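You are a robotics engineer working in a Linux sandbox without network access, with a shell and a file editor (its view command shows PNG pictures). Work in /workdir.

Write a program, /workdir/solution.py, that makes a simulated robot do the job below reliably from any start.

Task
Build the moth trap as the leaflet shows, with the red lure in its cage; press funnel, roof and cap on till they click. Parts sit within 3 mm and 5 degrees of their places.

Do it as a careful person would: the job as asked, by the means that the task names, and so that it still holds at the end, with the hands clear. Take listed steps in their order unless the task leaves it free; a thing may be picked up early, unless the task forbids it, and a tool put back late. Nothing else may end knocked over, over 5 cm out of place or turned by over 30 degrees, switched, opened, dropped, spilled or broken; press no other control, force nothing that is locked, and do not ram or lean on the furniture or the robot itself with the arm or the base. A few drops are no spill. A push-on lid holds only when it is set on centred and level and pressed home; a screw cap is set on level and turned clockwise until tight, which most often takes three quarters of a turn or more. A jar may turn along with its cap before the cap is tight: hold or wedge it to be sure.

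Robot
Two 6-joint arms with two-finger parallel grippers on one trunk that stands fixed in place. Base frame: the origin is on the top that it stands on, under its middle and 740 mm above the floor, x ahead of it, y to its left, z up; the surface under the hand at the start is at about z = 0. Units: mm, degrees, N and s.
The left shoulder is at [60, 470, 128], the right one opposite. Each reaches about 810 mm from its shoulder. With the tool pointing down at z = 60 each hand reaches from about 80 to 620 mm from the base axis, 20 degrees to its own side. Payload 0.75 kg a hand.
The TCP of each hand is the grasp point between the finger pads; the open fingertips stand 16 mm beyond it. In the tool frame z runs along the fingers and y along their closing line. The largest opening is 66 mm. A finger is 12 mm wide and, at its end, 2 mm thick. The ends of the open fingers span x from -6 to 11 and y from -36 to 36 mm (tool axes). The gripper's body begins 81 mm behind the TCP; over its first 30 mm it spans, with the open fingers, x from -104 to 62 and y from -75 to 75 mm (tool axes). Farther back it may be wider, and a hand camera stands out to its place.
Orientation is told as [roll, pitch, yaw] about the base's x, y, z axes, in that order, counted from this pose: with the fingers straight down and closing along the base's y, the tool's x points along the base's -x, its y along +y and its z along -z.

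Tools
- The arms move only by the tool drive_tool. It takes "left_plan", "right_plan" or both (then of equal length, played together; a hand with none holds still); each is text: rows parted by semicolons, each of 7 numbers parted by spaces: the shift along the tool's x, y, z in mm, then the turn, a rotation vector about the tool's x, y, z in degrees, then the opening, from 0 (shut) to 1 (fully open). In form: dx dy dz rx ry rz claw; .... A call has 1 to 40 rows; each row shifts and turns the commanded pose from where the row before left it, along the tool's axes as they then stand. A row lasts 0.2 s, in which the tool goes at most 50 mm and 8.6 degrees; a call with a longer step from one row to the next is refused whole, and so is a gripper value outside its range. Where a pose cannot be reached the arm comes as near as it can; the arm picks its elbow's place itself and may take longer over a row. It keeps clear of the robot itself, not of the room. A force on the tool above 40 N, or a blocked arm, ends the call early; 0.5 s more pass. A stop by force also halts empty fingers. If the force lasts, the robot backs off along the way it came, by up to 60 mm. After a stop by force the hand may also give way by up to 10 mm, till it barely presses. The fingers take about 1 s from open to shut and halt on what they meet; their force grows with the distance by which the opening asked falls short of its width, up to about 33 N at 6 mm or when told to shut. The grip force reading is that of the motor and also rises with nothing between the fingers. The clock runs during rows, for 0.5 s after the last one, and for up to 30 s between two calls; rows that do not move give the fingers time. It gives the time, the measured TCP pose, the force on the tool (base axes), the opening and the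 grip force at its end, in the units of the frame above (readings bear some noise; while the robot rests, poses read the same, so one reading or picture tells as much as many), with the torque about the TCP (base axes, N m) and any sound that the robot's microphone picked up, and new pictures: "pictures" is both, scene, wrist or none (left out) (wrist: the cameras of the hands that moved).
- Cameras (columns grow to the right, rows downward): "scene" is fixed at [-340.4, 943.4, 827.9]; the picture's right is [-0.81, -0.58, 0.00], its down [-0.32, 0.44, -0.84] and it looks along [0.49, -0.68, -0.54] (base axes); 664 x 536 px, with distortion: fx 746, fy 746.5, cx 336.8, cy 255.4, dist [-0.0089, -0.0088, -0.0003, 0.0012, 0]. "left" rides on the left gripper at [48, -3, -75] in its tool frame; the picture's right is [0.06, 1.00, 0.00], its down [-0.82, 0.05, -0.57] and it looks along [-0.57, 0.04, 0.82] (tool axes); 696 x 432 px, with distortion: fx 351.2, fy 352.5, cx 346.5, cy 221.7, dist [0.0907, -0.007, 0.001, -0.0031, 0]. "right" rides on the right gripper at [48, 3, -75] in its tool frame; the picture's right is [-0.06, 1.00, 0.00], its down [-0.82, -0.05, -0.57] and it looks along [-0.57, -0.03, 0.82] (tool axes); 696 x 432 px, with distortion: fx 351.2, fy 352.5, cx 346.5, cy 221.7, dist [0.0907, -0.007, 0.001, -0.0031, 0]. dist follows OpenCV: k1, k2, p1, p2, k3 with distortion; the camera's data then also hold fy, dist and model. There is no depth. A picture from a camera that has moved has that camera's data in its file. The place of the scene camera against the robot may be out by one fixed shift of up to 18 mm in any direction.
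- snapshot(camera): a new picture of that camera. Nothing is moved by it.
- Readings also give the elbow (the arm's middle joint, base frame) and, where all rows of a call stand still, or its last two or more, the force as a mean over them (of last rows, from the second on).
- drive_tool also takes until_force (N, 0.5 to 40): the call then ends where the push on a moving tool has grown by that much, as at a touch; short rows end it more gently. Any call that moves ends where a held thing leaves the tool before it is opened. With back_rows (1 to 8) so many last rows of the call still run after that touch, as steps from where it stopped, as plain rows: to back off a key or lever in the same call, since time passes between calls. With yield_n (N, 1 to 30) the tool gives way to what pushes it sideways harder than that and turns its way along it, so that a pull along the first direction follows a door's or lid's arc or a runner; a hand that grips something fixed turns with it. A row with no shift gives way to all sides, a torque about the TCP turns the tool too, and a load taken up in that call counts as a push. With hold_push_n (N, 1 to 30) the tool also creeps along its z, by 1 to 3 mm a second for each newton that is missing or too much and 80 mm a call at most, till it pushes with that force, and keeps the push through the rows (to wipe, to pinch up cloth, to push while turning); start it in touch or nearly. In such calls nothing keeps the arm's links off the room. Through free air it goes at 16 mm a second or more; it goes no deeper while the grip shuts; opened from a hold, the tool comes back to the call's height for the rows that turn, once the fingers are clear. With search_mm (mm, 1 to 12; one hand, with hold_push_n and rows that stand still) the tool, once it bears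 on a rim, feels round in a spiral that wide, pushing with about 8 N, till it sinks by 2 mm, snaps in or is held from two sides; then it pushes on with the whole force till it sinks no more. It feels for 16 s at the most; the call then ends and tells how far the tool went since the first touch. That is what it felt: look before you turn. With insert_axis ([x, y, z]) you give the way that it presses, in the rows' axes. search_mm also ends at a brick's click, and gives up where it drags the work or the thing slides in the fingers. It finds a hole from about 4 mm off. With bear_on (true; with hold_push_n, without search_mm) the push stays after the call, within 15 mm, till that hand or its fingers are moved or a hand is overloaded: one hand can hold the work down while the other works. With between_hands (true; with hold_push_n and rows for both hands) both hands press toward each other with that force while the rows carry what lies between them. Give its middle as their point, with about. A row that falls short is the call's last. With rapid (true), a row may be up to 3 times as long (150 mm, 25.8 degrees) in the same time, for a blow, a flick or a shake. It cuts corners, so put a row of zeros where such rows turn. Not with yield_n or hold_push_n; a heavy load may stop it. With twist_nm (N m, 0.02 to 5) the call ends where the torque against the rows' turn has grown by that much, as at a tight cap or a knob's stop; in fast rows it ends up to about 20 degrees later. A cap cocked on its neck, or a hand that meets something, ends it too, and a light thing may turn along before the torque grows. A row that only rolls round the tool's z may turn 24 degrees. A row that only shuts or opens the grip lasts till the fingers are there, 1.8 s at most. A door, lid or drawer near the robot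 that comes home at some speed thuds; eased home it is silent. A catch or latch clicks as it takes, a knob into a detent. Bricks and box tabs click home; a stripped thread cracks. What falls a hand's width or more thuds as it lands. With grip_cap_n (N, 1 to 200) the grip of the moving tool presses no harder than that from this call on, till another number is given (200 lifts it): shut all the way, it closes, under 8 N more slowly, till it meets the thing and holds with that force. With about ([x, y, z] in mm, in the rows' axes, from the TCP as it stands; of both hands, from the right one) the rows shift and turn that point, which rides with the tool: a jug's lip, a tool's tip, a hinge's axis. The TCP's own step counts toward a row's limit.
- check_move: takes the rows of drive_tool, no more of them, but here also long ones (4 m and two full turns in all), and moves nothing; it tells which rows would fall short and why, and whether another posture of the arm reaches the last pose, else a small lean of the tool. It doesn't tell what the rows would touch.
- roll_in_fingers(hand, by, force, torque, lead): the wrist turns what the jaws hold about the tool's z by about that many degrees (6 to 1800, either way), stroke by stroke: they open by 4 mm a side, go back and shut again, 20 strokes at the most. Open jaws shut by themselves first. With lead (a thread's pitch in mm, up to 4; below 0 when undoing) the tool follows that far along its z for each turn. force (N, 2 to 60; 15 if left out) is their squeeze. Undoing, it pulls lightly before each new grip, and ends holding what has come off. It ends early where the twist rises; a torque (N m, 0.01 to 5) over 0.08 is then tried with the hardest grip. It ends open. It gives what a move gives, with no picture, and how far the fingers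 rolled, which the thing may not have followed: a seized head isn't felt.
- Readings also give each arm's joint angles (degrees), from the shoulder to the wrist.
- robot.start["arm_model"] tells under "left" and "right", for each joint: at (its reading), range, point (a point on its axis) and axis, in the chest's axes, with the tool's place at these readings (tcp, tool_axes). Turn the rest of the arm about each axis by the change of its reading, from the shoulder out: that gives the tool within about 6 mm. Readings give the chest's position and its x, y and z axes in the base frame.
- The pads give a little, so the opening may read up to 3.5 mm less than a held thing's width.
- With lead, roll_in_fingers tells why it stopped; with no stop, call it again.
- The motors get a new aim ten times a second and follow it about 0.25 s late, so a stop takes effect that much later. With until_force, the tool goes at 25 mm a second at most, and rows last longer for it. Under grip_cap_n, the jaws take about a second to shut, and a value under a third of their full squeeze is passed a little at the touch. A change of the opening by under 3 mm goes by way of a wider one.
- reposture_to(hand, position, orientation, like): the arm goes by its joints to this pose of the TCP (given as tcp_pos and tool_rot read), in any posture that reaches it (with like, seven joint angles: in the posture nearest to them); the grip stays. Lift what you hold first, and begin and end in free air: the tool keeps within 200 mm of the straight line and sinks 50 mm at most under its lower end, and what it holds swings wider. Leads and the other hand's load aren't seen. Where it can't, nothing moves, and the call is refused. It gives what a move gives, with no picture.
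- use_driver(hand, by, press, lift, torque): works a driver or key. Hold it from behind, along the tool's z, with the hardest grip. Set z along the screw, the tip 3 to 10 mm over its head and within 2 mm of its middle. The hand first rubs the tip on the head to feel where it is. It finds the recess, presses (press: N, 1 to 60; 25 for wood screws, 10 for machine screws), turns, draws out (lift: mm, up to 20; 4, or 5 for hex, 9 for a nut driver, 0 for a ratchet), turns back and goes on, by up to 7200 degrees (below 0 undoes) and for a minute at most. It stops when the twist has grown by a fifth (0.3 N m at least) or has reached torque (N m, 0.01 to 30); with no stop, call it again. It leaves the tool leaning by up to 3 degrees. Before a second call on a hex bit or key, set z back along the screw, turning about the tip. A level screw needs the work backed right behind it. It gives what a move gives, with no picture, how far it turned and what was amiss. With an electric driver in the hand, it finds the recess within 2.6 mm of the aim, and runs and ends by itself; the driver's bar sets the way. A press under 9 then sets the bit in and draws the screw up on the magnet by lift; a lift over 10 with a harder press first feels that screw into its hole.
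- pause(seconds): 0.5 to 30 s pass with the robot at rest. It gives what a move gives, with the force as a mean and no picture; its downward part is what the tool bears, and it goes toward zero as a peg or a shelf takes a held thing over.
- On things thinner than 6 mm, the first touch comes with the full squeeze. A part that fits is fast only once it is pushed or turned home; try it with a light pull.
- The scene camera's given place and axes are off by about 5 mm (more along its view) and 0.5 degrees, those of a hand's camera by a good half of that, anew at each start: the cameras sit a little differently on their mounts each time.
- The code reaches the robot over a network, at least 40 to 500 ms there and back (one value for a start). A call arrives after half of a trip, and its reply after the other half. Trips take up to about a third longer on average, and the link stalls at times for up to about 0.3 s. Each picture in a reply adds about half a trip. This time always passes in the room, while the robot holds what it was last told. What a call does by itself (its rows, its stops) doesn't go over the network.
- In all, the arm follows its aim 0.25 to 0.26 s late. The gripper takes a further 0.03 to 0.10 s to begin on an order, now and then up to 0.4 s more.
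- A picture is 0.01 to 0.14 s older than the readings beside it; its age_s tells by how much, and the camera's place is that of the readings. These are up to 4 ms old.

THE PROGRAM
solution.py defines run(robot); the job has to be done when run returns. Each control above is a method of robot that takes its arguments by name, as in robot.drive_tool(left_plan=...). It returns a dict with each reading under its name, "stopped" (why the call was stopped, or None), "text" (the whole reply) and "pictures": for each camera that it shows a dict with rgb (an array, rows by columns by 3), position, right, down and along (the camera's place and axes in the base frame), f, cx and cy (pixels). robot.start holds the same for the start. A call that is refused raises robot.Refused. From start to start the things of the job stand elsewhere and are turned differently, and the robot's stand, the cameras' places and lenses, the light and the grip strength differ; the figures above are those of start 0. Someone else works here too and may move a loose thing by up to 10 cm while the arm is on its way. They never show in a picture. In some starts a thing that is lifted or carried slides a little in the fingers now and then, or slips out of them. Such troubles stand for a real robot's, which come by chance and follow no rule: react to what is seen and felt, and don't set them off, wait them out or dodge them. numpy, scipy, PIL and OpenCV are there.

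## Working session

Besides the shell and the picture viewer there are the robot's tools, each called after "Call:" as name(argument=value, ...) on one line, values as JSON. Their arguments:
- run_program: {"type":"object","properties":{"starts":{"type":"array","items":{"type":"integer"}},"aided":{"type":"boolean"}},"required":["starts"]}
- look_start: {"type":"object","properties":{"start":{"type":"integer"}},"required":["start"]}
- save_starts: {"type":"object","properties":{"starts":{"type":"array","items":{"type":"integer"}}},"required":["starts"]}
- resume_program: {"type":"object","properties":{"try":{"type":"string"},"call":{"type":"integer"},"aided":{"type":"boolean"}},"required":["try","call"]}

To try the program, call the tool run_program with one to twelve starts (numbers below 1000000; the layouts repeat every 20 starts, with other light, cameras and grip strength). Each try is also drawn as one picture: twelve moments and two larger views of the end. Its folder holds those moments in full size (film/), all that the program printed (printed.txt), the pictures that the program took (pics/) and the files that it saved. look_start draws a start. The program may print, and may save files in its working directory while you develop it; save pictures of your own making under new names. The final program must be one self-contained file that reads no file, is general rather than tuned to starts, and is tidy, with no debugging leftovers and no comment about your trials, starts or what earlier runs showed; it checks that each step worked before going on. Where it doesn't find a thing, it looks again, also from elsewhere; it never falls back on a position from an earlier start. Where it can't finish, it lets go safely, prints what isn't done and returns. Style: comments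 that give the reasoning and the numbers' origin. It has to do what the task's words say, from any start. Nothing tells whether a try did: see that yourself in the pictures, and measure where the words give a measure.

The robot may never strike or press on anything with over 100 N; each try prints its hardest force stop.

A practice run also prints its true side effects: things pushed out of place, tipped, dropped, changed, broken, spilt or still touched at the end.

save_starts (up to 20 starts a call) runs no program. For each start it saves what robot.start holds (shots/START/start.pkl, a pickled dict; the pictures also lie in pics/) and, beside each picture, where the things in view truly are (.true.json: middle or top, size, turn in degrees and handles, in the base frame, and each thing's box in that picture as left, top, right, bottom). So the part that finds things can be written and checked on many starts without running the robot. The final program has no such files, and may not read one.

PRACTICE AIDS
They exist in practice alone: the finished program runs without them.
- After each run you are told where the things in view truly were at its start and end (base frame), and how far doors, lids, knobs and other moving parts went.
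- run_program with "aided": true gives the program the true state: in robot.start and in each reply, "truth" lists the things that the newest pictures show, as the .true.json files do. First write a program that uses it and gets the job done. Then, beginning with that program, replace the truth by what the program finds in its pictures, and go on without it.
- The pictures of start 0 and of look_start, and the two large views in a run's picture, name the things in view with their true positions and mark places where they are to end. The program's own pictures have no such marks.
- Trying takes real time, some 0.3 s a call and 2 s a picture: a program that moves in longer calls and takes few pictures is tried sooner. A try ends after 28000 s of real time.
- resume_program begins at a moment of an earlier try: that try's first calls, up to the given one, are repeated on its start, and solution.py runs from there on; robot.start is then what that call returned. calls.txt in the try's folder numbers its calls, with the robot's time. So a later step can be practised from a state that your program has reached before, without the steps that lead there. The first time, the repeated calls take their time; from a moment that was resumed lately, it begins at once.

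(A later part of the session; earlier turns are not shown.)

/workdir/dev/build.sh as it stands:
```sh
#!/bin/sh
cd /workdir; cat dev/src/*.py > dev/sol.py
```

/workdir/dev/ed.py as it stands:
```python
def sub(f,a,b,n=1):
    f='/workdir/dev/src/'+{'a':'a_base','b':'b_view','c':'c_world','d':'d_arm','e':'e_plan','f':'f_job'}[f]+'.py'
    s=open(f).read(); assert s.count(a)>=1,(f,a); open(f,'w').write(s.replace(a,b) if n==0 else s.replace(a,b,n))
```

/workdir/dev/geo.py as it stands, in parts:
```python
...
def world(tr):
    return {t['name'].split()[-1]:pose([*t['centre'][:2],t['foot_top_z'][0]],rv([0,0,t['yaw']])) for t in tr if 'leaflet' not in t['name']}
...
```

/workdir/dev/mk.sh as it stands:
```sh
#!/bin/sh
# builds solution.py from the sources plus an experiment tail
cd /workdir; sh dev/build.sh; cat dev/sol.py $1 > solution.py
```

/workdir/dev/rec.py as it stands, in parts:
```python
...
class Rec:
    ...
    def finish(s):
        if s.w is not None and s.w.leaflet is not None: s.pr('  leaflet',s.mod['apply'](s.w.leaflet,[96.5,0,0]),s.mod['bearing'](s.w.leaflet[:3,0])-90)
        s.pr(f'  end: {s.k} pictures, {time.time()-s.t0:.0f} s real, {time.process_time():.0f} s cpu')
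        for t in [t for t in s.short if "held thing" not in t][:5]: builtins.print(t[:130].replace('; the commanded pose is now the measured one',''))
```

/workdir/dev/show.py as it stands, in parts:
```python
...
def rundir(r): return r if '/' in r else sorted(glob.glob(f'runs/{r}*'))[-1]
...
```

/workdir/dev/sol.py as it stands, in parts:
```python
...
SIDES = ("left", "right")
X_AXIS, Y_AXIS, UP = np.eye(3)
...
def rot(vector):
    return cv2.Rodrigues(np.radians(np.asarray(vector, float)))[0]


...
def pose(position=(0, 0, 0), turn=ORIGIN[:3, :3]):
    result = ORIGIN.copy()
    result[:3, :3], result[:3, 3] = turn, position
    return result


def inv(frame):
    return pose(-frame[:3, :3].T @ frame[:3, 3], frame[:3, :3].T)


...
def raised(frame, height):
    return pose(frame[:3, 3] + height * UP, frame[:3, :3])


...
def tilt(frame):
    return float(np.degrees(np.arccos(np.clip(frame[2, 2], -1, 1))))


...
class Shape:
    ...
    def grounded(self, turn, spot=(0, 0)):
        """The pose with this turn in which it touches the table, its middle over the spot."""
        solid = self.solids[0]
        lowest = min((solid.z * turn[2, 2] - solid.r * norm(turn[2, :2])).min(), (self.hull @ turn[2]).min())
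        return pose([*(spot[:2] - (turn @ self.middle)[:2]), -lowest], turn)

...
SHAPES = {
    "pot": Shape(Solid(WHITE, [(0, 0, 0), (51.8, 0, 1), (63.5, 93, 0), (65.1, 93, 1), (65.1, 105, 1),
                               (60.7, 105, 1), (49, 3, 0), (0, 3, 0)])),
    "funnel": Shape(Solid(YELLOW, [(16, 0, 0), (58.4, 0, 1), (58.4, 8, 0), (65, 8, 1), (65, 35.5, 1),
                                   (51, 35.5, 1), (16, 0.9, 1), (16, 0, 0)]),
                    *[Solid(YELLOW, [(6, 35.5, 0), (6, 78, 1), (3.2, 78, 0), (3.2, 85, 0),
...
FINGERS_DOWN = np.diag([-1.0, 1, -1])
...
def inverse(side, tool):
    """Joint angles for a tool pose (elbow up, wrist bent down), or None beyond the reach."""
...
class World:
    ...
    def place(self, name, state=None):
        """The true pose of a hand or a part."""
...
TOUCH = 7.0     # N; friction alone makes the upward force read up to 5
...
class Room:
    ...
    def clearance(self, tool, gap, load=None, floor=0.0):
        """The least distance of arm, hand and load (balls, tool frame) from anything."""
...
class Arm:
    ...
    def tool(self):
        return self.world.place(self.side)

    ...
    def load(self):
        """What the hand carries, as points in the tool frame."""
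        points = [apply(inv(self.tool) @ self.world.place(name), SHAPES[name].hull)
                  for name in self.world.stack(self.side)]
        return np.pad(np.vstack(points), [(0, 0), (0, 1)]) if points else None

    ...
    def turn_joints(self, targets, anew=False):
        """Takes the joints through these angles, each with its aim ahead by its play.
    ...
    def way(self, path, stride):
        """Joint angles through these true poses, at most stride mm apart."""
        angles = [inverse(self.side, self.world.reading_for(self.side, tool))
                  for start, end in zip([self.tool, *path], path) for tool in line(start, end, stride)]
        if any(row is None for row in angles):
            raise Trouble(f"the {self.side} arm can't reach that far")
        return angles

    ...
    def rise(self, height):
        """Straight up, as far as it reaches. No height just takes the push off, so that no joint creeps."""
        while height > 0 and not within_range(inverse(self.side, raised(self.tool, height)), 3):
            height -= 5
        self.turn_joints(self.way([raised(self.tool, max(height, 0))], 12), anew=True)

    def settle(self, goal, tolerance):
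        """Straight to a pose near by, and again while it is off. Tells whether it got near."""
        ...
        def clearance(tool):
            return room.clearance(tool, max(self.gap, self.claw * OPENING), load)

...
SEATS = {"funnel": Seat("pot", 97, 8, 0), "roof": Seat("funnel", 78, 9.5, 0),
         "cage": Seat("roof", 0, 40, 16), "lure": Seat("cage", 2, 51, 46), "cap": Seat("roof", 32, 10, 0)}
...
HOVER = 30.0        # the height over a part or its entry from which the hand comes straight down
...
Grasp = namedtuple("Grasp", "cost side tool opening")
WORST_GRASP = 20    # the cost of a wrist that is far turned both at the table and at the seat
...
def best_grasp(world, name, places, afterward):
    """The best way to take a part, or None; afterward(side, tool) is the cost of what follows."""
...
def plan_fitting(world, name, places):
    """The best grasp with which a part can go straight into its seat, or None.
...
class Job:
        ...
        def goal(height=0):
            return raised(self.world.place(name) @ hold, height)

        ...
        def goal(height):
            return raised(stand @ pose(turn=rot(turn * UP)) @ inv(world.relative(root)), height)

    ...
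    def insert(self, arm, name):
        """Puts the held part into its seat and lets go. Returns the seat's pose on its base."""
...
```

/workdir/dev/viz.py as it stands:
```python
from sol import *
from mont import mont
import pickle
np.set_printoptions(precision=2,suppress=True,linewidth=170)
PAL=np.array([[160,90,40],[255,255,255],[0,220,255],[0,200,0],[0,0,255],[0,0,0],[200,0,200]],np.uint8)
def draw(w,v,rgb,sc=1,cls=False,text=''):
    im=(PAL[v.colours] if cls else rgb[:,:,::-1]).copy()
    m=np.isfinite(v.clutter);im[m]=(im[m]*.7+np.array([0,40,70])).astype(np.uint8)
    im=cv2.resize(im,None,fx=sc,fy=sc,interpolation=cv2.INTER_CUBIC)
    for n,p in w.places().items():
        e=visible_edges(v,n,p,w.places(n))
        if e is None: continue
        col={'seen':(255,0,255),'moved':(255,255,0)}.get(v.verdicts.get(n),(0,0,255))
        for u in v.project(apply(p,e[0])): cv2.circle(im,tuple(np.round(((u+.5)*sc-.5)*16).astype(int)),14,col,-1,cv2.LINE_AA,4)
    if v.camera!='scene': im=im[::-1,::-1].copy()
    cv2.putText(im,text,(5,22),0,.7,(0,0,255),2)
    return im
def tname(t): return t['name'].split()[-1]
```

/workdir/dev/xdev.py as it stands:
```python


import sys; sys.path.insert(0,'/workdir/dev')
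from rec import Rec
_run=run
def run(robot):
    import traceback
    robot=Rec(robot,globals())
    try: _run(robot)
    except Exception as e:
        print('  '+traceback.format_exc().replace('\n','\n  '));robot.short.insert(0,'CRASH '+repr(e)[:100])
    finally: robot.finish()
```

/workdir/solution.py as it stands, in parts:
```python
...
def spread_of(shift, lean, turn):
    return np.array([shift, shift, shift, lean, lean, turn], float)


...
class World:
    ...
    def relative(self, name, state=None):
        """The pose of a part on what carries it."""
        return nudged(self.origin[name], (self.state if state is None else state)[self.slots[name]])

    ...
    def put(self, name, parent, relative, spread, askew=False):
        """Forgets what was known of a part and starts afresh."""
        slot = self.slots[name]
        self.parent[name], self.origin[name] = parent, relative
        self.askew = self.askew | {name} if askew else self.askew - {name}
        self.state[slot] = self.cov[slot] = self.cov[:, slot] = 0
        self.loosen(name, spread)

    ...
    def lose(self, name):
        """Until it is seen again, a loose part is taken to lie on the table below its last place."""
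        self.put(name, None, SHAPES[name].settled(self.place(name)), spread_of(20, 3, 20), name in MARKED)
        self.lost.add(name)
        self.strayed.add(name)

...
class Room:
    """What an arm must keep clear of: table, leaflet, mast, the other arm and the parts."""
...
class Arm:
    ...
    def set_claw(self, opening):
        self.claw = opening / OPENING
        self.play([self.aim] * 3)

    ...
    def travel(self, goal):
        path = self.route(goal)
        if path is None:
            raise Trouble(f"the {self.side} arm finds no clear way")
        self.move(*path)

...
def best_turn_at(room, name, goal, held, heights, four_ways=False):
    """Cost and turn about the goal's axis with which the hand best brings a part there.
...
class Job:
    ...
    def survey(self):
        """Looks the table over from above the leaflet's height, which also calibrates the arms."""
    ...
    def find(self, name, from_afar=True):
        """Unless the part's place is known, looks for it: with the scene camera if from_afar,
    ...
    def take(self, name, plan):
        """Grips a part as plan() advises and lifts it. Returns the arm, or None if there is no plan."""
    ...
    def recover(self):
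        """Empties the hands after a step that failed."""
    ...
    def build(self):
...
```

```bash
cd /workdir/dev; python - <<'EOF'
from ed import sub
sub('f', """        if not arm.settle(goal(HOVER), 2):
            return False
""", """        arm.settle(goal(HOVER), 2)
        if arm.push > TOUCH:            # a finger has come down on something
            return False
""")
EOF
cd ..; sh dev/build.sh
python - <<'EOF'
import glob,re,numpy as np
P=[]
for f in sorted(glob.glob('/workdir/runs/0[567]*/log.txt')):
    L=open(f).read().split('\n')
    for i,l in enumerate(L):
        if l.strip().startswith('plan ') and i+2<len(L) and L[i+2].strip().startswith('settle'):
            P.append((float(L[i+2].split()[-1]),f[14:28],l.strip()))
P.sort();print(len(P));[print(p) for p in P[-8:]]
EOF
sed -n 1,25p dev/show.py; nproc
cat > dev/t52.py <<'EOF'
from show import *
import sol,sol_old,time,sys
from multiprocessing import Pool
def one(run):
    w,d,pic=load(run,12);out=[];T=[0,0]
    places=w.places()
    if len(places)<6: return run,'few',T
    for name in ['pot',*SEATS]:
        r=[]
        for k,m in enumerate((sol_old,sol)):
            t=time.process_time()
            g=m.best_grasp(w,name,places,lambda s,t:0) if name=='pot' else m.plan_fitting(w,name,places)
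            T[k]+=time.process_time()-t
            r.append(g and round(float(g.cost),2))
        if r[0]!=r[1]: out.append((name,r))
        if name!='pot': places[name]=places[SEATS[name].base]@pose(SEATS[name].height*UP)
    return run,out,np.round(T,1)
runs=sorted(glob.glob('/workdir/runs/072_*')+glob.glob('/workdir/runs/066_*')+glob.glob('/workdir/runs/071_*'))
with Pool(4) as p:
    for r in p.imap(one,runs): print(r[0][-14:],r[1],r[2],flush=True)
w,d,pic=load(rundir('072_start192'),20)
for m in (sol_old,sol):
    w.grasps={s:[] for s in SIDES}
    g=m.best_grasp(w,'pot',w.places(),lambda s,t:0);print(g and (g.cost,g.tool[:3,3],tilt(g.tool@pose(turn=FINGERS_DOWN))))
EOF
cd dev; time python t52.py
```

```text
930
(2.7, '064_start124/l', "plan funnel (0.3, 'left', 20, 0, 66.0)")
(2.7, '069_start161/l', "plan funnel (0.2, 'left', 20, 0, 66.0)")
(2.7, '071_start177/l', "plan roof (np.float64(2.1), 'right', 30, 0, 66.0)")
(2.8, '071_start179/l', "plan lure (1.9, 'right', 30, 0, 66.0)")
(3.0, '071_start165/l', "plan lure (np.float64(2.4), 'left', 30, 0, 66.0)")
(3.0, '071_start171/l', "plan roof (np.float64(0.6), 'right', 20, 0, 66.0)")
(19.4, '072_start192/l', "plan pot (6.2, 'left', 82, 82, 66.0)")
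(28.0, '072_start192/l', "plan pot (6.0, 'left', 77, 82, 66.0)")
# usage: show.py run "[indices]" cols scale [mode]   mode: o overlay (default), r raw, c classes
from viz import *
import sys,glob
def load(run,i):
    d=pickle.load(open(f'{run}/w/{i:03d}.pkl','rb'));w=World.__new__(World);w.grasps={s:[] for s in SIDES};w.askew=set();w.strayed=set();w.catches=0;w.__dict__.update(pickle.loads(d['before']))
    if not hasattr(w,'tones'): w.tones={c:[t] for c,t in w.tone.items()}
    pic=dict(d['pic']);pic['rgb']=cv2.imdecode(pic['rgb'],1)
    return w,d,pic
def rundir(r): return r if '/' in r else sorted(glob.glob(f'runs/{r}*'))[-1]
if __name__=='__main__':
    run=rundir(sys.argv[1]);ims=[];mode=sys.argv[5] if len(sys.argv)>5 else 'o'
    for i in eval(sys.argv[2]):
        w,d,pic=load(run,i)
        if 'r' in mode:
            im=pic['rgb'][:,:,::-1];im=(im if d['camera']=='scene' else im[::-1,::-1]).copy();cv2.putText(im,str(i),(5,22),0,.7,(0,0,255),2);ims.append(im)
        if 'o' in mode or 'c' in mode:
            v=w.see(d['camera'],pic,*d['args'][0],**d['args'][1]);print(i,v.verdicts,str(getattr(v,'notes','')).replace('np.float64',''))
            if 'o' in mode: ims.append(draw(w,v,pic['rgb'],text=str(i)))
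            if 'c' in mode: ims.append(draw(w,v,pic['rgb'],cls=True,text=str(i)))
    mont(ims,int(sys.argv[3]),sc=float(sys.argv[4]))
2
s/066_start139 [] [1.  1.1]
s/066_start143 [] [0.5 0.6]
s/066_start144 [] [0.8 1. ]
s/066_start145 [] [1.  1.1]
s/066_start146 [] [0.7 0.8]
s/066_start147 [] [0.8 0.9]
s/066_start148 [] [0.7 0.7]
s/066_start149 [] [1.1 1.3]
s/066_start150 [] [1.3 1.4]
s/066_start151 [] [0.5 0.5]
s/066_start152 [] [0.3 0.4]
s/066_start153 [] [0.3 0.3]
s/071_start165 [] [0.9 1.1]
s/071_start166 few [0, 0]
s/071_start171 [] [0.4 0.5]
s/071_start174 [] [0.5 0.5]
s/071_start175 [] [0.3 0.3]
s/071_start176 [] [0.7 0.9]
s/071_start177 [] [0.7 0.8]
s/071_start178 few [0, 0]
s/071_start179 [] [1.  1.1]
s/071_start180 [] [0.8 0.9]
s/071_start181 [] [0.8 1.1]
s/071_start182 [] [0.8 0.8]
s/072_start183 [] [0.5 0.6]
s/072_start184 [] [0.8 0.9]
s/072_start185 [] [0.9 1.1]
s/072_start186 [] [0.7 0.8]
s/072_start187 [] [0.8 0.9]
s/072_start188 [] [0.7 0.7]
s/072_start189 [] [1.1 1.2]
s/072_start190 [] [1.4 1.4]
s/072_start191 [] [0.5 0.6]
s/072_start192 [] [0.3 0.4]
s/072_start193 [] [0.3 0.4]
s/072_start194 [] [0.5 0.5]
Traceback (most recent call last):
  File "/workdir/dev/t52.py", line 21, in <module>
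    w,d,pic=load(rundir('072_start192'),20)
                 ~~~~~~^^^^^^^^^^^^^^^^
  File "/workdir/dev/show.py", line 9, in rundir
    def rundir(r): return r if '/' in r else sorted(glob.glob(f'runs/{r}*'))[-1]
                                             ~~~~~~~~~~~~~~~~~~~~~~~~~~~~~~~^^^^
IndexError: list index out of range

real	0m27.563s
user	0m53.202s
sys	0m0.088s
```

```bash
cd /workdir; cat > dev/t53.py <<'EOF'
import sys; sys.path.insert(0,'dev')
from show import *
import sol,sol_old
w,d,pic=load(rundir('072_start192'),20)
for m in (sol_old,sol):
    w.grasps={s:[] for s in SIDES}
    g=m.best_grasp(w,'pot',w.places(),lambda s,t:0);print(g and (g.cost,g.tool[:3,3],tilt(g.tool@pose(turn=FINGERS_DOWN))))
# a lying pot anywhere: how often is there a grasp?
rng=np.random.default_rng(0);n=[0,0];N=0
sh=SHAPES['pot']
for k in range(30):
    spot=np.array([rng.uniform(150,420),rng.uniform(-250,250)])
    P={'pot':sh.grounded(rot(rng.uniform(0,360)*UP)@rot(sh.rest_tilts[1]*Y_AXIS),spot)}
    r=[]
    for i,m in enumerate((sol_old,sol)):
        g=m.best_grasp(w,'pot',P,lambda s,t:0);n[i]+=g is not None
        r.append(g and (round(float(g.cost),1),round(g.tool[2,3]),round(tilt(g.tool@pose(turn=FINGERS_DOWN))),g.opening))
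    print(spot.round(),r)
print(n)
EOF
python dev/t53.py; sh dev/mk.sh dev/xdev.py
```

```text
(4.769229404987829, array([186.6 , 570.7 ,  36.48]), 48.869147020489976)
None
[ 322. -115.] [(4.9, 36, 49, 66.0), None]
[154. 157.] [(3.7, 39, 49, 66.0), None]
[314. 115.] [(3.2, 39, 49, 66.0), None]
[402. 158.] [None, None]
[ 381. -233.] [(3.4, 55, 53, 66.0), None]
[197. 182.] [(3.9, 36, 49, 66.0), None]
[231. -39.] [(4.1, 36, 49, 66.0), None]
[184.  85.] [(4.6, 127, 74, 66.0), None]
[316. -58.] [(4.6, 36, 49, 66.0), None]
[415.  93.] [(2.4, 39, 49, 66.0), None]
[336. -56.] [(3.8, 36, 49, 66.0), None]
[345.  13.] [(2.4, 39, 49, 66.0), None]
[281. 195.] [(5.4, 36, 49, 66.0), None]
[247.  36.] [(2.4, 39, 49, 66.0), None]
[310. -81.] [(2.8, 39, 49, 66.0), None]
[ 390. -136.] [(2.5, 39, 49, 66.0), None]
[173. 166.] [(2.8, 39, 49, 66.0), None]
[215. 188.] [(4.2, 36, 49, 66.0), None]
[ 241. -175.] [(3.4, 39, 49, 66.0), None]
[ 365. -135.] [(7.8, 24, 51, 66.0), None]
[ 259. -151.] [(3.8, 36, 49, 66.0), None]
[ 307. -101.] [(2.4, 39, 49, 66.0), None]
[204. 221.] [(2.7, 39, 49, 66.0), None]
[178.  65.] [(3.8, 36, 49, 66.0), None]
[269. 227.] [(3.6, 39, 49, 66.0), None]
[265.  60.] [(4.3, 36, 49, 66.0), None]
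[406. -20.] [(3.2, 39, 49, 66.0), None]
[284.  15.] [(3.1, 39, 49, 66.0), None]
[262. 117.] [(2.4, 39, 49, 66.0), None]
[ 402. -193.] [(3.3, 55, 53, 66.0), None]
[29, 0]
```

Call:
run_program(starts=[192,212], aided=true)

```text
start 192: the program ran to its end; ended at 483 s after 235 calls; force stops 0; side effects: none; picture: runs/073_start192/film.png
truly, at the start (base frame, mm): trap pot middle [368.0, 396.0, 53.0], turned -60.0 degrees; lure cage middle [265.0, 201.0, 27.0], turned 148.0 degrees; moth lure middle [275.0, -13.0, 11.0], turned 49.0 degrees; trap funnel middle [81.0, 248.0, 44.0], turned 109.0 degrees; trap roof middle [484.0, -55.0, 20.0], turned 123.0 degrees; trap cap middle [180.0, 106.0, 13.0], turned 174.0 degrees; trap leaflet middle [600.0, 392.0, 133.0], turned -91.0 degrees
truly, at the end (base frame, mm): trap pot middle [157.0, -23.0, 53.0], turned -120.0 degrees; trap funnel middle [157.0, -23.0, 141.0], turned 120.0 degrees; trap roof middle [157.0, -23.0, 195.0], turned 120.0 degrees; trap cap middle [157.0, -23.0, 220.0], turned -172.0 degrees
[c235] The trap is built.

start 212: the program ran to its end; ended at 392 s after 225 calls; force stops 0; side effects: none; picture: runs/073_start212/film.png
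truly, at the start (base frame, mm): trap pot middle [368.0, 396.0, 53.0], turned -60.0 degrees; lure cage middle [265.0, 201.0, 27.0], turned 148.0 degrees; moth lure middle [275.0, -13.0, 11.0], turned 49.0 degrees; trap funnel middle [81.0, 248.0, 44.0], turned 109.0 degrees; trap roof middle [484.0, -55.0, 20.0], turned 123.0 degrees; trap cap middle [180.0, 106.0, 13.0], turned 174.0 degrees; trap leaflet middle [600.0, 392.0, 133.0], turned -91.0 degrees
truly, at the end (base frame, mm): trap pot middle [156.0, -22.0, 53.0], turned -111.0 degrees; lure cage middle [156.0, -21.0, 202.0], turned 120.0 degrees; trap funnel middle [156.0, -22.0, 141.0], turned 123.0 degrees; trap roof middle [156.0, -22.0, 195.0], turned 123.0 degrees; trap cap middle [156.0, -22.0, 220.0], turned -170.0 degrees
[c225] The trap is built.
```

```bash
cd /workdir/dev; python - <<'EOF'
from ed import sub
sub('a', """def raised(frame, height):
    return pose(frame[:3, 3] + height * UP, frame[:3, :3])
""", """def raised(frame, height, up=UP):
    return pose(frame[:3, 3] + height * up, frame[:3, :3])
""")
sub('d', """    def rise(self, height):
""", """    def rise(self, height, up=UP):
""")
sub('d', """inverse(self.side, raised(self.tool, height)), 3):
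            height -= 5
        self.turn_joints(self.way([raised(self.tool, max(height, 0))], 12), anew=True)
""", """inverse(self.side, raised(self.tool, height, up)), 3):
            height -= 5
        self.turn_joints(self.way([raised(self.tool, max(height, 0), up)], 12), anew=True)
""")
sub('e', """Grasp = namedtuple("Grasp", "cost side tool opening")
""", """Grasp = namedtuple("Grasp", "cost side tool opening up")    # up is the side from which the hand comes
""")
sub('e', """    best, later = Grasp(WORST_GRASP, None, None, 0), {}
""", """    up = places[name][:3, 2] if name == "pot" else UP   # a finger goes in by its mouth, even if it has toppled
    best, later = Grasp(WORST_GRASP, None, None, 0, up), {}
""")
sub('e', """rooms[side].clearance(raised(tool, height), opening, floor=-15))""", """rooms[side].clearance(raised(tool, height, up), opening, floor=-15))""")
sub('e', """            # In steps of 6 mm, no fingertip can pass through the pot's wall unnoticed.
            way_in = (inv(places[name]) @ raised(tool, height) for height in np.linspace(0, 2 * HOVER, 11))
""", """            # In steps of 6 mm, no fingertip can pass through a wall unnoticed.
            way_in = (inv(places[name]) @ raised(tool, height, up) for height in np.linspace(0, 2 * HOVER, 11))
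""")
sub('e', """best = Grasp(total, side, tool, opening)""", """best = Grasp(total, side, tool, opening, up)""")
sub('f', """            arm.rise(grasp.tool[2, 3] + 2 * HOVER - arm.tool[2, 3])
""", """            arm.rise((grasp.tool - arm.tool)[:3, 3] @ grasp.up + 2 * HOVER, grasp.up)
""")
sub('f', """            return raised(self.world.place(name) @ hold, height)
""", """            return raised(self.world.place(name) @ hold, height, grasp.up)
""")
EOF
cd ..; sh dev/build.sh; python dev/t53.py; sed -i "/^w,d,pic=load(rundir/,\$d" dev/t52.py; (cd dev; python t52.py | grep -v '\[\] '); cat dev/xdrop3.py; grep -l 'rearrange pot' runs/072*/log.txt runs/066*/log.txt runs/065*/log.txt runs/064*/log.txt
```

```text
(4.769229404987829, array([186.6 , 570.7 ,  36.48]), 48.869147020489976)
(3.645575713300404, array([290.14, 536.72,  99.74]), 41.7284152811763)
[ 322. -115.] [(4.9, 36, 49, 66.0), (3.5, 37, 42, 66.0)]
[154. 157.] [(3.7, 39, 49, 66.0), (3.2, 71, 42, 66.0)]
[314. 115.] [(3.2, 39, 49, 66.0), (2.7, 71, 42, 66.0)]
[402. 158.] [None, None]
[ 381. -233.] [(3.4, 55, 53, 66.0), (2.5, 71, 42, 66.0)]
[197. 182.] [(3.9, 36, 49, 66.0), (3.3, 37, 42, 66.0)]
[231. -39.] [(4.1, 36, 49, 66.0), (3.4, 100, 42, 66.0)]
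[184.  85.] [(4.6, 127, 74, 66.0), (2.0, 71, 42, 66.0)]
[316. -58.] [(4.6, 36, 49, 66.0), (3.8, 112, 51, 66.0)]
[415.  93.] [(2.4, 39, 49, 66.0), (1.8, 71, 42, 66.0)]
[336. -56.] [(3.8, 36, 49, 66.0), (3.3, 100, 42, 66.0)]
[345.  13.] [(2.4, 39, 49, 66.0), (2.0, 71, 42, 66.0)]
[281. 195.] [(5.4, 36, 49, 66.0), (3.6, 37, 42, 66.0)]
[247.  36.] [(2.4, 39, 49, 66.0), (1.9, 71, 42, 66.0)]
[310. -81.] [(2.8, 39, 49, 66.0), (2.0, 71, 42, 66.0)]
[ 390. -136.] [(2.5, 39, 49, 66.0), (2.0, 55, 44, 66.0)]
[173. 166.] [(2.8, 39, 49, 66.0), (2.0, 71, 42, 66.0)]
[215. 188.] [(4.2, 36, 49, 66.0), (3.4, 100, 42, 66.0)]
[ 241. -175.] [(3.4, 39, 49, 66.0), (3.3, 37, 42, 66.0)]
[ 365. -135.] [(7.8, 24, 51, 66.0), None]
[ 259. -151.] [(3.8, 36, 49, 66.0), (3.3, 37, 42, 66.0)]
[ 307. -101.] [(2.4, 39, 49, 66.0), (1.9, 71, 42, 66.0)]
[204. 221.] [(2.7, 39, 49, 66.0), (8.7, 124, 93, 66.0)]
[178.  65.] [(3.8, 36, 49, 66.0), (3.3, 37, 42, 66.0)]
[269. 227.] [(3.6, 39, 49, 66.0), (2.8, 87, 44, 66.0)]
[265.  60.] [(4.3, 36, 49, 66.0), (3.6, 37, 42, 66.0)]
[406. -20.] [(3.2, 39, 49, 66.0), (2.4, 71, 42, 66.0)]
[284.  15.] [(3.1, 39, 49, 66.0), (2.3, 71, 42, 66.0)]
[262. 117.] [(2.4, 39, 49, 66.0), (1.8, 71, 42, 66.0)]
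[ 402. -193.] [(3.3, 55, 53, 66.0), (2.4, 71, 42, 66.0)]
[29, 28]
s/071_start166 few [0, 0]
s/071_start178 few [0, 0]


# practice only: lets every part fall once on its way to the trap, to exercise the recovery
import sys; sys.path.insert(0,'/workdir/dev')
from rec import Rec
_run=run
DROP={'cage','lure','cap'}
_play=Arm.play
def play(self,aims):
    if self.held in DROP and len(aims)>9 and self.claw==0:
        name=self.held;DROP.discard(name)
        k=int(RNG.uniform(.35,1)*min(len(aims),38))
        batch=[self.aim,*aims[:k+1]];steps=[inv(a)@b for a,b in zip(batch,batch[1:])]
        op=min((self.gap+16)/66,1)
        plan="; ".join(" ".join(f"{v:.3f}" for v in [*s[:3,3],*rotvec(s[:3,:3]),0 if i<k-2 else op]) for i,s in enumerate(steps))
        self.reply=self.robot.drive_tool(**{self.side+'_plan':plan});self.world.note(self.reply);self.world.hear(self.reply);self.aim=self.world.read[self.side]
        print('DROP',name,k,len(aims),self.tool[:3,3].round(),'pot',self.world.place('pot')[:2,3].round())
        _play(self,[self.aim]*3)
        if self.gap>1.5: _play(self,[self.aim]*4)
        print('DROP failed');return _play(self,aims[k:])
    _play(self,aims)
Arm.play=play
def run(robot):
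    import traceback
    global RNG
    RNG=np.random.default_rng(int(abs(robot.start['left_tcp_pos'][0])*10)+int(robot.start['pictures']['scene']['rgb'].sum()))
    robot=Rec(robot,globals())
    try: _run(robot)
    except Exception as e:
        print('  '+traceback.format_exc().replace('\n','\n  '));robot.short.insert(0,'CRASH '+repr(e)[:100])
    finally:
        robot.short=[t for t in robot.short if 'slipped' not in t and 'DROP' not in t and ' None thud' not in t][-3:];robot.finish()
runs/072_start185/log.txt
runs/072_start189/log.txt
runs/072_start190/log.txt
runs/072_start192/log.txt
runs/066_start145/log.txt
runs/066_start149/log.txt
runs/066_start150/log.txt
runs/066_start152/log.txt
runs/065_start132/log.txt
runs/065_start136/log.txt
runs/065_start140/log.txt
runs/065_start141/log.txt
runs/065_start142/log.txt
runs/064_start120/log.txt
runs/064_start121/log.txt
runs/064_start125/log.txt
runs/064_start127/log.txt
runs/064_start129/log.txt
runs/064_start130/log.txt
```

```bash
cd /workdir; sed "s/DROP={'cage','lure','cap'}/DROP={'pot'}/" dev/xdrop3.py > dev/xdroppot.py; sh dev/mk.sh dev/xdroppot.py; grep -n "^DROP" solution.py
```

```text
2338:DROP={'pot'}
```

Call:
run_program(starts=[200,201,205,209,210,232,225,229], aided=true)

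```text
start 200: the program ran to its end; ended at 443 s after 225 calls; force stops 0; side effects: none; picture: runs/074_start200/film.png
truly, at the start (base frame, mm): trap pot middle [210.0, 71.0, 53.0], turned -122.0 degrees; lure cage middle [157.0, 288.0, 27.0], turned 98.0 degrees; moth lure middle [345.0, 164.0, 11.0], turned 8.0 degrees; trap funnel middle [290.0, 325.0, 44.0], turned 136.0 degrees; trap roof middle [273.0, -186.0, 20.0], turned 178.0 degrees; trap cap middle [348.0, 66.0, 13.0], turned -53.0 degrees; trap leaflet middle [559.0, 237.0, 133.0], turned -89.0 degrees
truly, at the end (base frame, mm): trap pot middle [195.0, 32.0, 53.0], turned -118.0 degrees; trap funnel middle [195.0, 32.0, 141.0], turned 92.0 degrees; trap roof middle [195.0, 32.0, 195.0], turned -178.0 degrees; trap cap middle [195.0, 32.0, 220.0], turned 22.0 degrees
[c225] The trap is built.

start 201: the program ran to its end; ended at 494 s after 247 calls; force stops 0; side effects: none; picture: runs/074_start201/film.png
truly, at the start (base frame, mm): trap pot middle [518.0, -6.0, 53.0], turned -81.0 degrees; lure cage middle [225.0, 157.0, 27.0], turned -89.0 degrees; moth lure middle [323.0, 185.0, 11.0], turned -119.0 degrees; trap funnel middle [272.0, 343.0, 44.0], turned -162.0 degrees; trap roof middle [306.0, -197.0, 20.0], turned 3.0 degrees; trap cap middle [389.0, 133.0, 13.0], turned -95.0 degrees; trap leaflet middle [618.0, 420.0, 133.0], turned -90.0 degrees
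truly, at the end (base frame, mm): trap pot middle [203.0, 1.0, 53.0], turned -97.0 degrees; trap funnel middle [203.0, 1.0, 141.0], turned 161.0 degrees; trap roof middle [203.0, 1.0, 195.0], turned 71.0 degrees; trap cap middle [203.0, 1.0, 220.0], turned -119.0 degrees
[c247] The trap is built.

start 205: the program ran to its end; ended at 467 s after 240 calls; force stops 0; side effects: none; picture: runs/074_start205/film.png
truly, at the start (base frame, mm): trap pot middle [194.0, 127.0, 53.0], turned 70.0 degrees; lure cage middle [432.0, -29.0, 27.0], turned -79.0 degrees; moth lure middle [314.0, 143.0, 11.0], turned 113.0 degrees; trap funnel middle [258.0, 355.0, 44.0], turned 166.0 degrees; trap roof middle [321.0, -245.0, 20.0], turned 94.0 degrees; trap cap middle [73.0, -84.0, 13.0], turned 130.0 degrees; trap leaflet middle [513.0, 324.0, 133.0], turned -96.0 degrees
truly, at the end (base frame, mm): trap pot middle [201.0, 10.0, 53.0], turned 52.0 degrees; trap funnel middle [201.0, 10.0, 141.0], turned 127.0 degrees; trap roof middle [201.0, 10.0, 195.0], turned 127.0 degrees; trap cap middle [201.0, 10.0, 220.0], turned 119.0 degrees; trap leaflet middle [513.0, 324.0, 133.0], turned -96.0 degrees
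[c240] The trap is built.

start 209: the program ran to its end; ended at 428 s after 215 calls; force stops 0; side effects: none; picture: runs/074_start209/film.png
truly, at the start (base frame, mm): trap pot middle [405.0, 82.0, 53.0], turned -109.0 degrees; moth lure middle [272.0, 33.0, 11.0], turned -96.0 degrees; trap funnel middle [296.0, 339.0, 44.0], turned 2.0 degrees; trap roof middle [466.0, -220.0, 20.0], turned -77.0 degrees; trap cap middle [379.0, -47.0, 13.0], turned 101.0 degrees; trap leaflet middle [609.0, 317.0, 133.0], turned -88.0 degrees
truly, at the end (base frame, mm): trap pot middle [175.0, 36.0, 53.0], turned -127.0 degrees; trap funnel middle [175.0, 36.0, 141.0], turned -38.0 degrees; trap roof middle [175.0, 36.0, 195.0], turned -38.0 degrees; trap cap middle [175.0, 36.0, 220.0], turned 90.0 degrees
[c215] The trap is built.

start 210: the program ran to its end; ended at 94 s after 43 calls; force stops 0; side effects: none; picture: runs/074_start210/film.png
truly, at the start (base frame, mm): trap pot middle [193.0, 132.0, 53.0], turned 84.0 degrees; lure cage middle [143.0, 7.0, 27.0], turned -148.0 degrees; moth lure middle [151.0, 232.0, 11.0], turned 0.0 degrees; trap funnel middle [3.0, 261.0, 44.0], turned -100.0 degrees; trap roof middle [125.0, -169.0, 20.0], turned -124.0 degrees; trap cap middle [316.0, 92.0, 13.0], turned -30.0 degrees; trap leaflet middle [453.0, 400.0, 133.0], turned -88.0 degrees
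truly, at the end (base frame, mm): trap pot middle [461.0, -1.0, 59.0], turned 87.0 degrees; lure cage middle [143.0, 7.0, 27.0], turned -148.0 degrees; moth lure middle [151.0, 232.0, 11.0], turned 0.0 degrees; trap funnel middle [3.0, 261.0, 44.0], turned -100.0 degrees; trap roof middle [125.0, -169.0, 20.0], turned -124.0 degrees; trap cap middle [316.0, 92.0, 13.0], turned -30.0 degrees; trap leaflet middle [453.0, 400.0, 133.0], turned -88.0 degrees
[c43] Trouble: there is no way to bring the funnel to its seat.
[c43] Trouble: there is no way to bring the funnel to its seat.
[c43] Not done: funnel, roof, cage, lure, cap not fitted.

start 232: the program ran to its end; ended at 427 s after 235 calls; force stops 0; side effects: none; picture: runs/074_start232/film.png
truly, at the start (base frame, mm): trap pot middle [368.0, 396.0, 53.0], turned -60.0 degrees; lure cage middle [265.0, 201.0, 27.0], turned 148.0 degrees; moth lure middle [275.0, -13.0, 11.0], turned 49.0 degrees; trap funnel middle [81.0, 248.0, 44.0], turned 109.0 degrees; trap roof middle [484.0, -55.0, 20.0], turned 123.0 degrees; trap cap middle [180.0, 106.0, 13.0], turned 174.0 degrees; trap leaflet middle [600.0, 392.0, 133.0], turned -91.0 degrees
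truly, at the end (base frame, mm): trap pot middle [406.0, 213.0, 53.0], turned -92.0 degrees; trap funnel middle [406.0, 213.0, 141.0], turned 164.0 degrees; trap roof middle [406.0, 213.0, 195.0], turned 164.0 degrees; trap cap middle [406.0, 213.0, 220.0], turned -140.0 degrees
[c235] The trap is built.

start 225: the program ran to its end; ended at 466 s after 225 calls; force stops 0; side effects: none; picture: runs/074_start225/film.png
truly, at the start (base frame, mm): trap pot middle [194.0, 127.0, 53.0], turned 70.0 degrees; lure cage middle [432.0, -29.0, 27.0], turned -79.0 degrees; moth lure middle [314.0, 143.0, 11.0], turned 113.0 degrees; trap funnel middle [258.0, 355.0, 44.0], turned 166.0 degrees; trap roof middle [321.0, -245.0, 20.0], turned 94.0 degrees; trap cap middle [73.0, -84.0, 13.0], turned 130.0 degrees; trap leaflet middle [513.0, 324.0, 133.0], turned -96.0 degrees
truly, at the end (base frame, mm): trap pot middle [253.0, 29.0, 53.0], turned 54.0 degrees; trap funnel middle [253.0, 29.0, 141.0], turned 130.0 degrees; trap roof middle [253.0, 29.0, 195.0], turned 130.0 degrees; trap cap middle [253.0, 29.0, 220.0], turned 83.0 degrees; trap leaflet middle [513.0, 324.0, 133.0], turned -96.0 degrees
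[c225] The trap is built.

start 229: the program ran to its end; ended at 552 s after 269 calls; force stops 0; side effects: none; picture: runs/074_start229/film.png
truly, at the start (base frame, mm): trap pot middle [405.0, 82.0, 53.0], turned -109.0 degrees; lure cage middle [175.0, -187.0, 27.0], turned 36.0 degrees; moth lure middle [272.0, 33.0, 11.0], turned -96.0 degrees; trap funnel middle [297.0, 339.0, 44.0], turned 2.0 degrees; trap roof middle [466.0, -220.0, 20.0], turned -77.0 degrees; trap cap middle [379.0, -47.0, 13.0], turned 101.0 degrees; trap leaflet middle [609.0, 316.0, 133.0], turned -88.0 degrees
truly, at the end (base frame, mm): trap pot middle [137.0, 37.0, 53.0], turned -155.0 degrees; trap funnel middle [137.0, 37.0, 141.0], turned -51.0 degrees; trap roof middle [137.0, 37.0, 195.0], turned -51.0 degrees; trap cap middle [137.0, 37.0, 220.0], turned 142.0 degrees
[c269] The trap is built.
```

```bash
cd /workdir; for r in runs/074_*; do echo == $r; grep -E 'DROP|plan pot|rearrange|Trouble|missed|  put' $r/log.txt | head -12 | cut -c1-150; done
```

```text
== runs/074_start200
   rearrange pot 12.0 3.5 [160. -20.  -0.] [0. 0. 1.]
   plan pot (0.1, 'right', 20, 0, 66.0)
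DROP pot 6 10 [233. -22. 136.] pot [177.   1.]
Trouble: the pot slipped out of the fingers.
== runs/074_start201
   rearrange pot 24.2 3.3 [200.   0.  -0.] [0. 0. 1.]
   plan pot (1.7, 'right', 30, 0, 66.0)
DROP pot 12 17 [316.   0. 138.] pot [254.  18.]
Trouble: the pot slipped out of the fingers.
   rearrange pot 10.6 3.0 [200.   0.  -0.] [0. 0. 1.]
   plan pot (0.3, 'left', 20, 0, 66.0)
   put 6 [-0.3 -1.5  0.4  0.3 -0.2  0.3] 7.2
== runs/074_start205
   rearrange pot inf 5.2 [200.  20.  -0.] [0. 0. 1.]
   plan pot (0.2, 'left', 20, 0, 66.0)
   put 3 [ 0.1 -0.4  2.3  0.3 -0.2  0.3] 7.0
Trouble: the roof slipped out of the fingers.
== runs/074_start209
   rearrange pot 16.3 7.6 [160.  20.  -0.] [0. 0. 1.]
   plan pot (0.3, 'left', 20, 0, 66.0)
DROP pot 19 22 [216.  57. 160.] pot [162.  22.]
Trouble: the pot slipped out of the fingers.
== runs/074_start210
   rearrange pot 19.9 11.3 [340. -80.  -0.] [0. 0. 1.]
   plan pot (np.float64(0.2), 'right', 20, 0, 66.0)
DROP pot 20 26 [ 385. -127.  199.] pot [341. -79.]
Trouble: the pot slipped out of the fingers.
Trouble: there is no way to bring the funnel to its seat.
Trouble: there is no way to bring the funnel to its seat.
Trouble: there is no way to bring the funnel to its seat.
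Trouble: there is no way to bring the funnel to its seat.
Trouble: there is no way to bring the funnel to its seat.
Trouble: there is no way to bring the funnel to its seat.
Trouble: there is no way to bring the funnel to its seat.
Trouble: there is no way to bring the funnel to its seat.
== runs/074_start225
   rearrange pot 16.4 5.6 [260.   0.  -0.] [0. 0. 1.]
   plan pot (0.2, 'right', 20, 0, 66.0)
DROP pot 10 12 [312. -37. 131.] pot [258.  -0.]
Trouble: the pot slipped out of the fingers.
== runs/074_start229
   rearrange pot 16.2 7.6 [160.  20.  -0.] [0. 0. 1.]
   plan pot (0.3, 'left', 20, 0, 66.0)
   plan pot (0.2, 'left', 20, 0, 66.0)
DROP pot 23 26 [ 96.  22. 153.] pot [161.  19.]
Trouble: the pot slipped out of the fingers.
Trouble: the roof slipped out of the fingers.
Trouble: the roof slipped out of the fingers.
== runs/074_start232
   rearrange pot 23.9 10.6 [160. -20.  -0.] [0. 0. 1.]
   plan pot (0.2, 'left', 20, 0, 66.0)
   plan pot (0.1, 'left', 20, 0, 66.0)
DROP pot 23 42 [396. 192. 201.] pot [368. 140.]
Trouble: the pot slipped out of the fingers.
```

View /workdir/runs/074_start210/film.png

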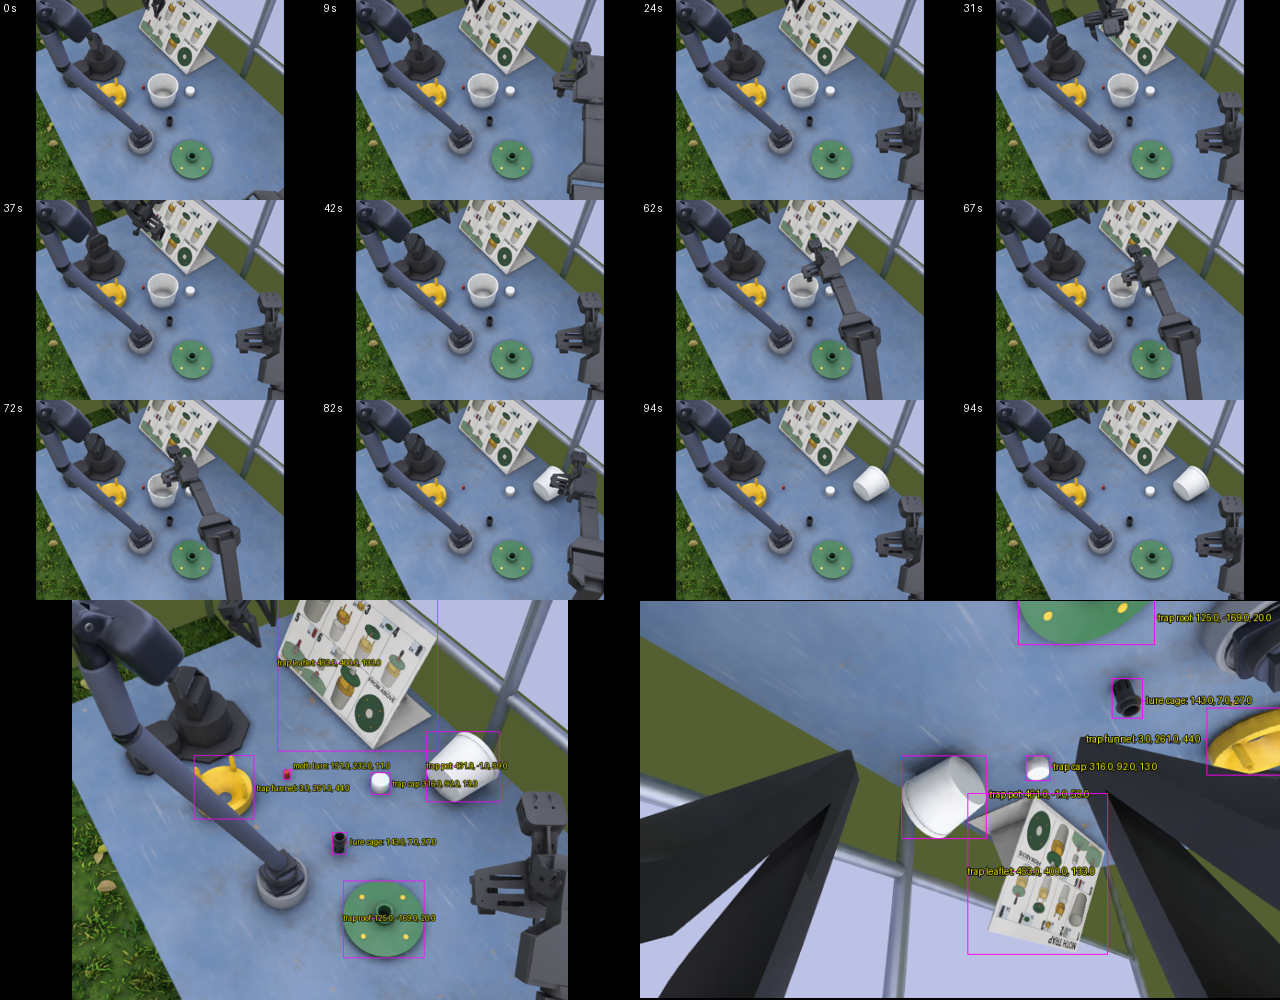

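```bash
cd /workdir; cat > dev/xlay.py <<'EOF'


# practice only: lays the pot on its side, and ends once the funnel is fitted
import sys; sys.path.insert(0,'/workdir/dev')
from rec import Rec
def _run(robot):
    job=Job(robot);w=job.world;job.survey();job.recover()
    for n in SHAPES: job.find(n)
    arm=job.take('pot',lambda:best_grasp(w,'pot',w.places(),lambda s,t:0))
    sh=SHAPES['pot'];rng=np.random.default_rng(int(robot.start['pictures']['scene']['rgb'].sum()))
    stands=[sh.grounded(rot(t*UP)@rot(sh.rest_tilts[1]*Y_AXIS),s[:2,3]) for s in islice(job.stands('pot',arm.side),4) for t in rng.permutation(np.arange(0,360,20))]
    stand=None;room=Room(w,arm.side,alone=True)
    for stand in stands:
        cost,turn=best_turn_at(room,'pot',stand,w.relative('pot'),(0,HOVER))
        if cost<12: break
    goal=stand@pose(turn=rot(turn*UP))@inv(w.relative('pot'))
    try:
        arm.travel(raised(goal,HOVER));arm.settle(raised(goal,4),2)
    except Trouble as e: print('harness',e)
    w.put('pot',None,stand,spread_of(4,1,4));arm.set_claw(40);arm.rise(70,stand[:3,2]);w.lose('pot')
    print('LAID',stand[:3,3].round(),stand[:3,2].round(1))
    fit=job.fit
    def one(name):
        fit(name);job.to_fit.clear();job.all_clicked=lambda:True
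    job.fit=one
    job.build()
def run(robot):
    import traceback
    robot=Rec(robot,globals())
    try: _run(robot)
    except Exception as e:
        print('  '+traceback.format_exc().replace('\n','\n  '));robot.short.insert(0,'CRASH '+repr(e)[:100])
    finally: robot.finish()
EOF
sh dev/mk.sh dev/xlay.py; python -m py_compile solution.py
```

```text
(no output)
```

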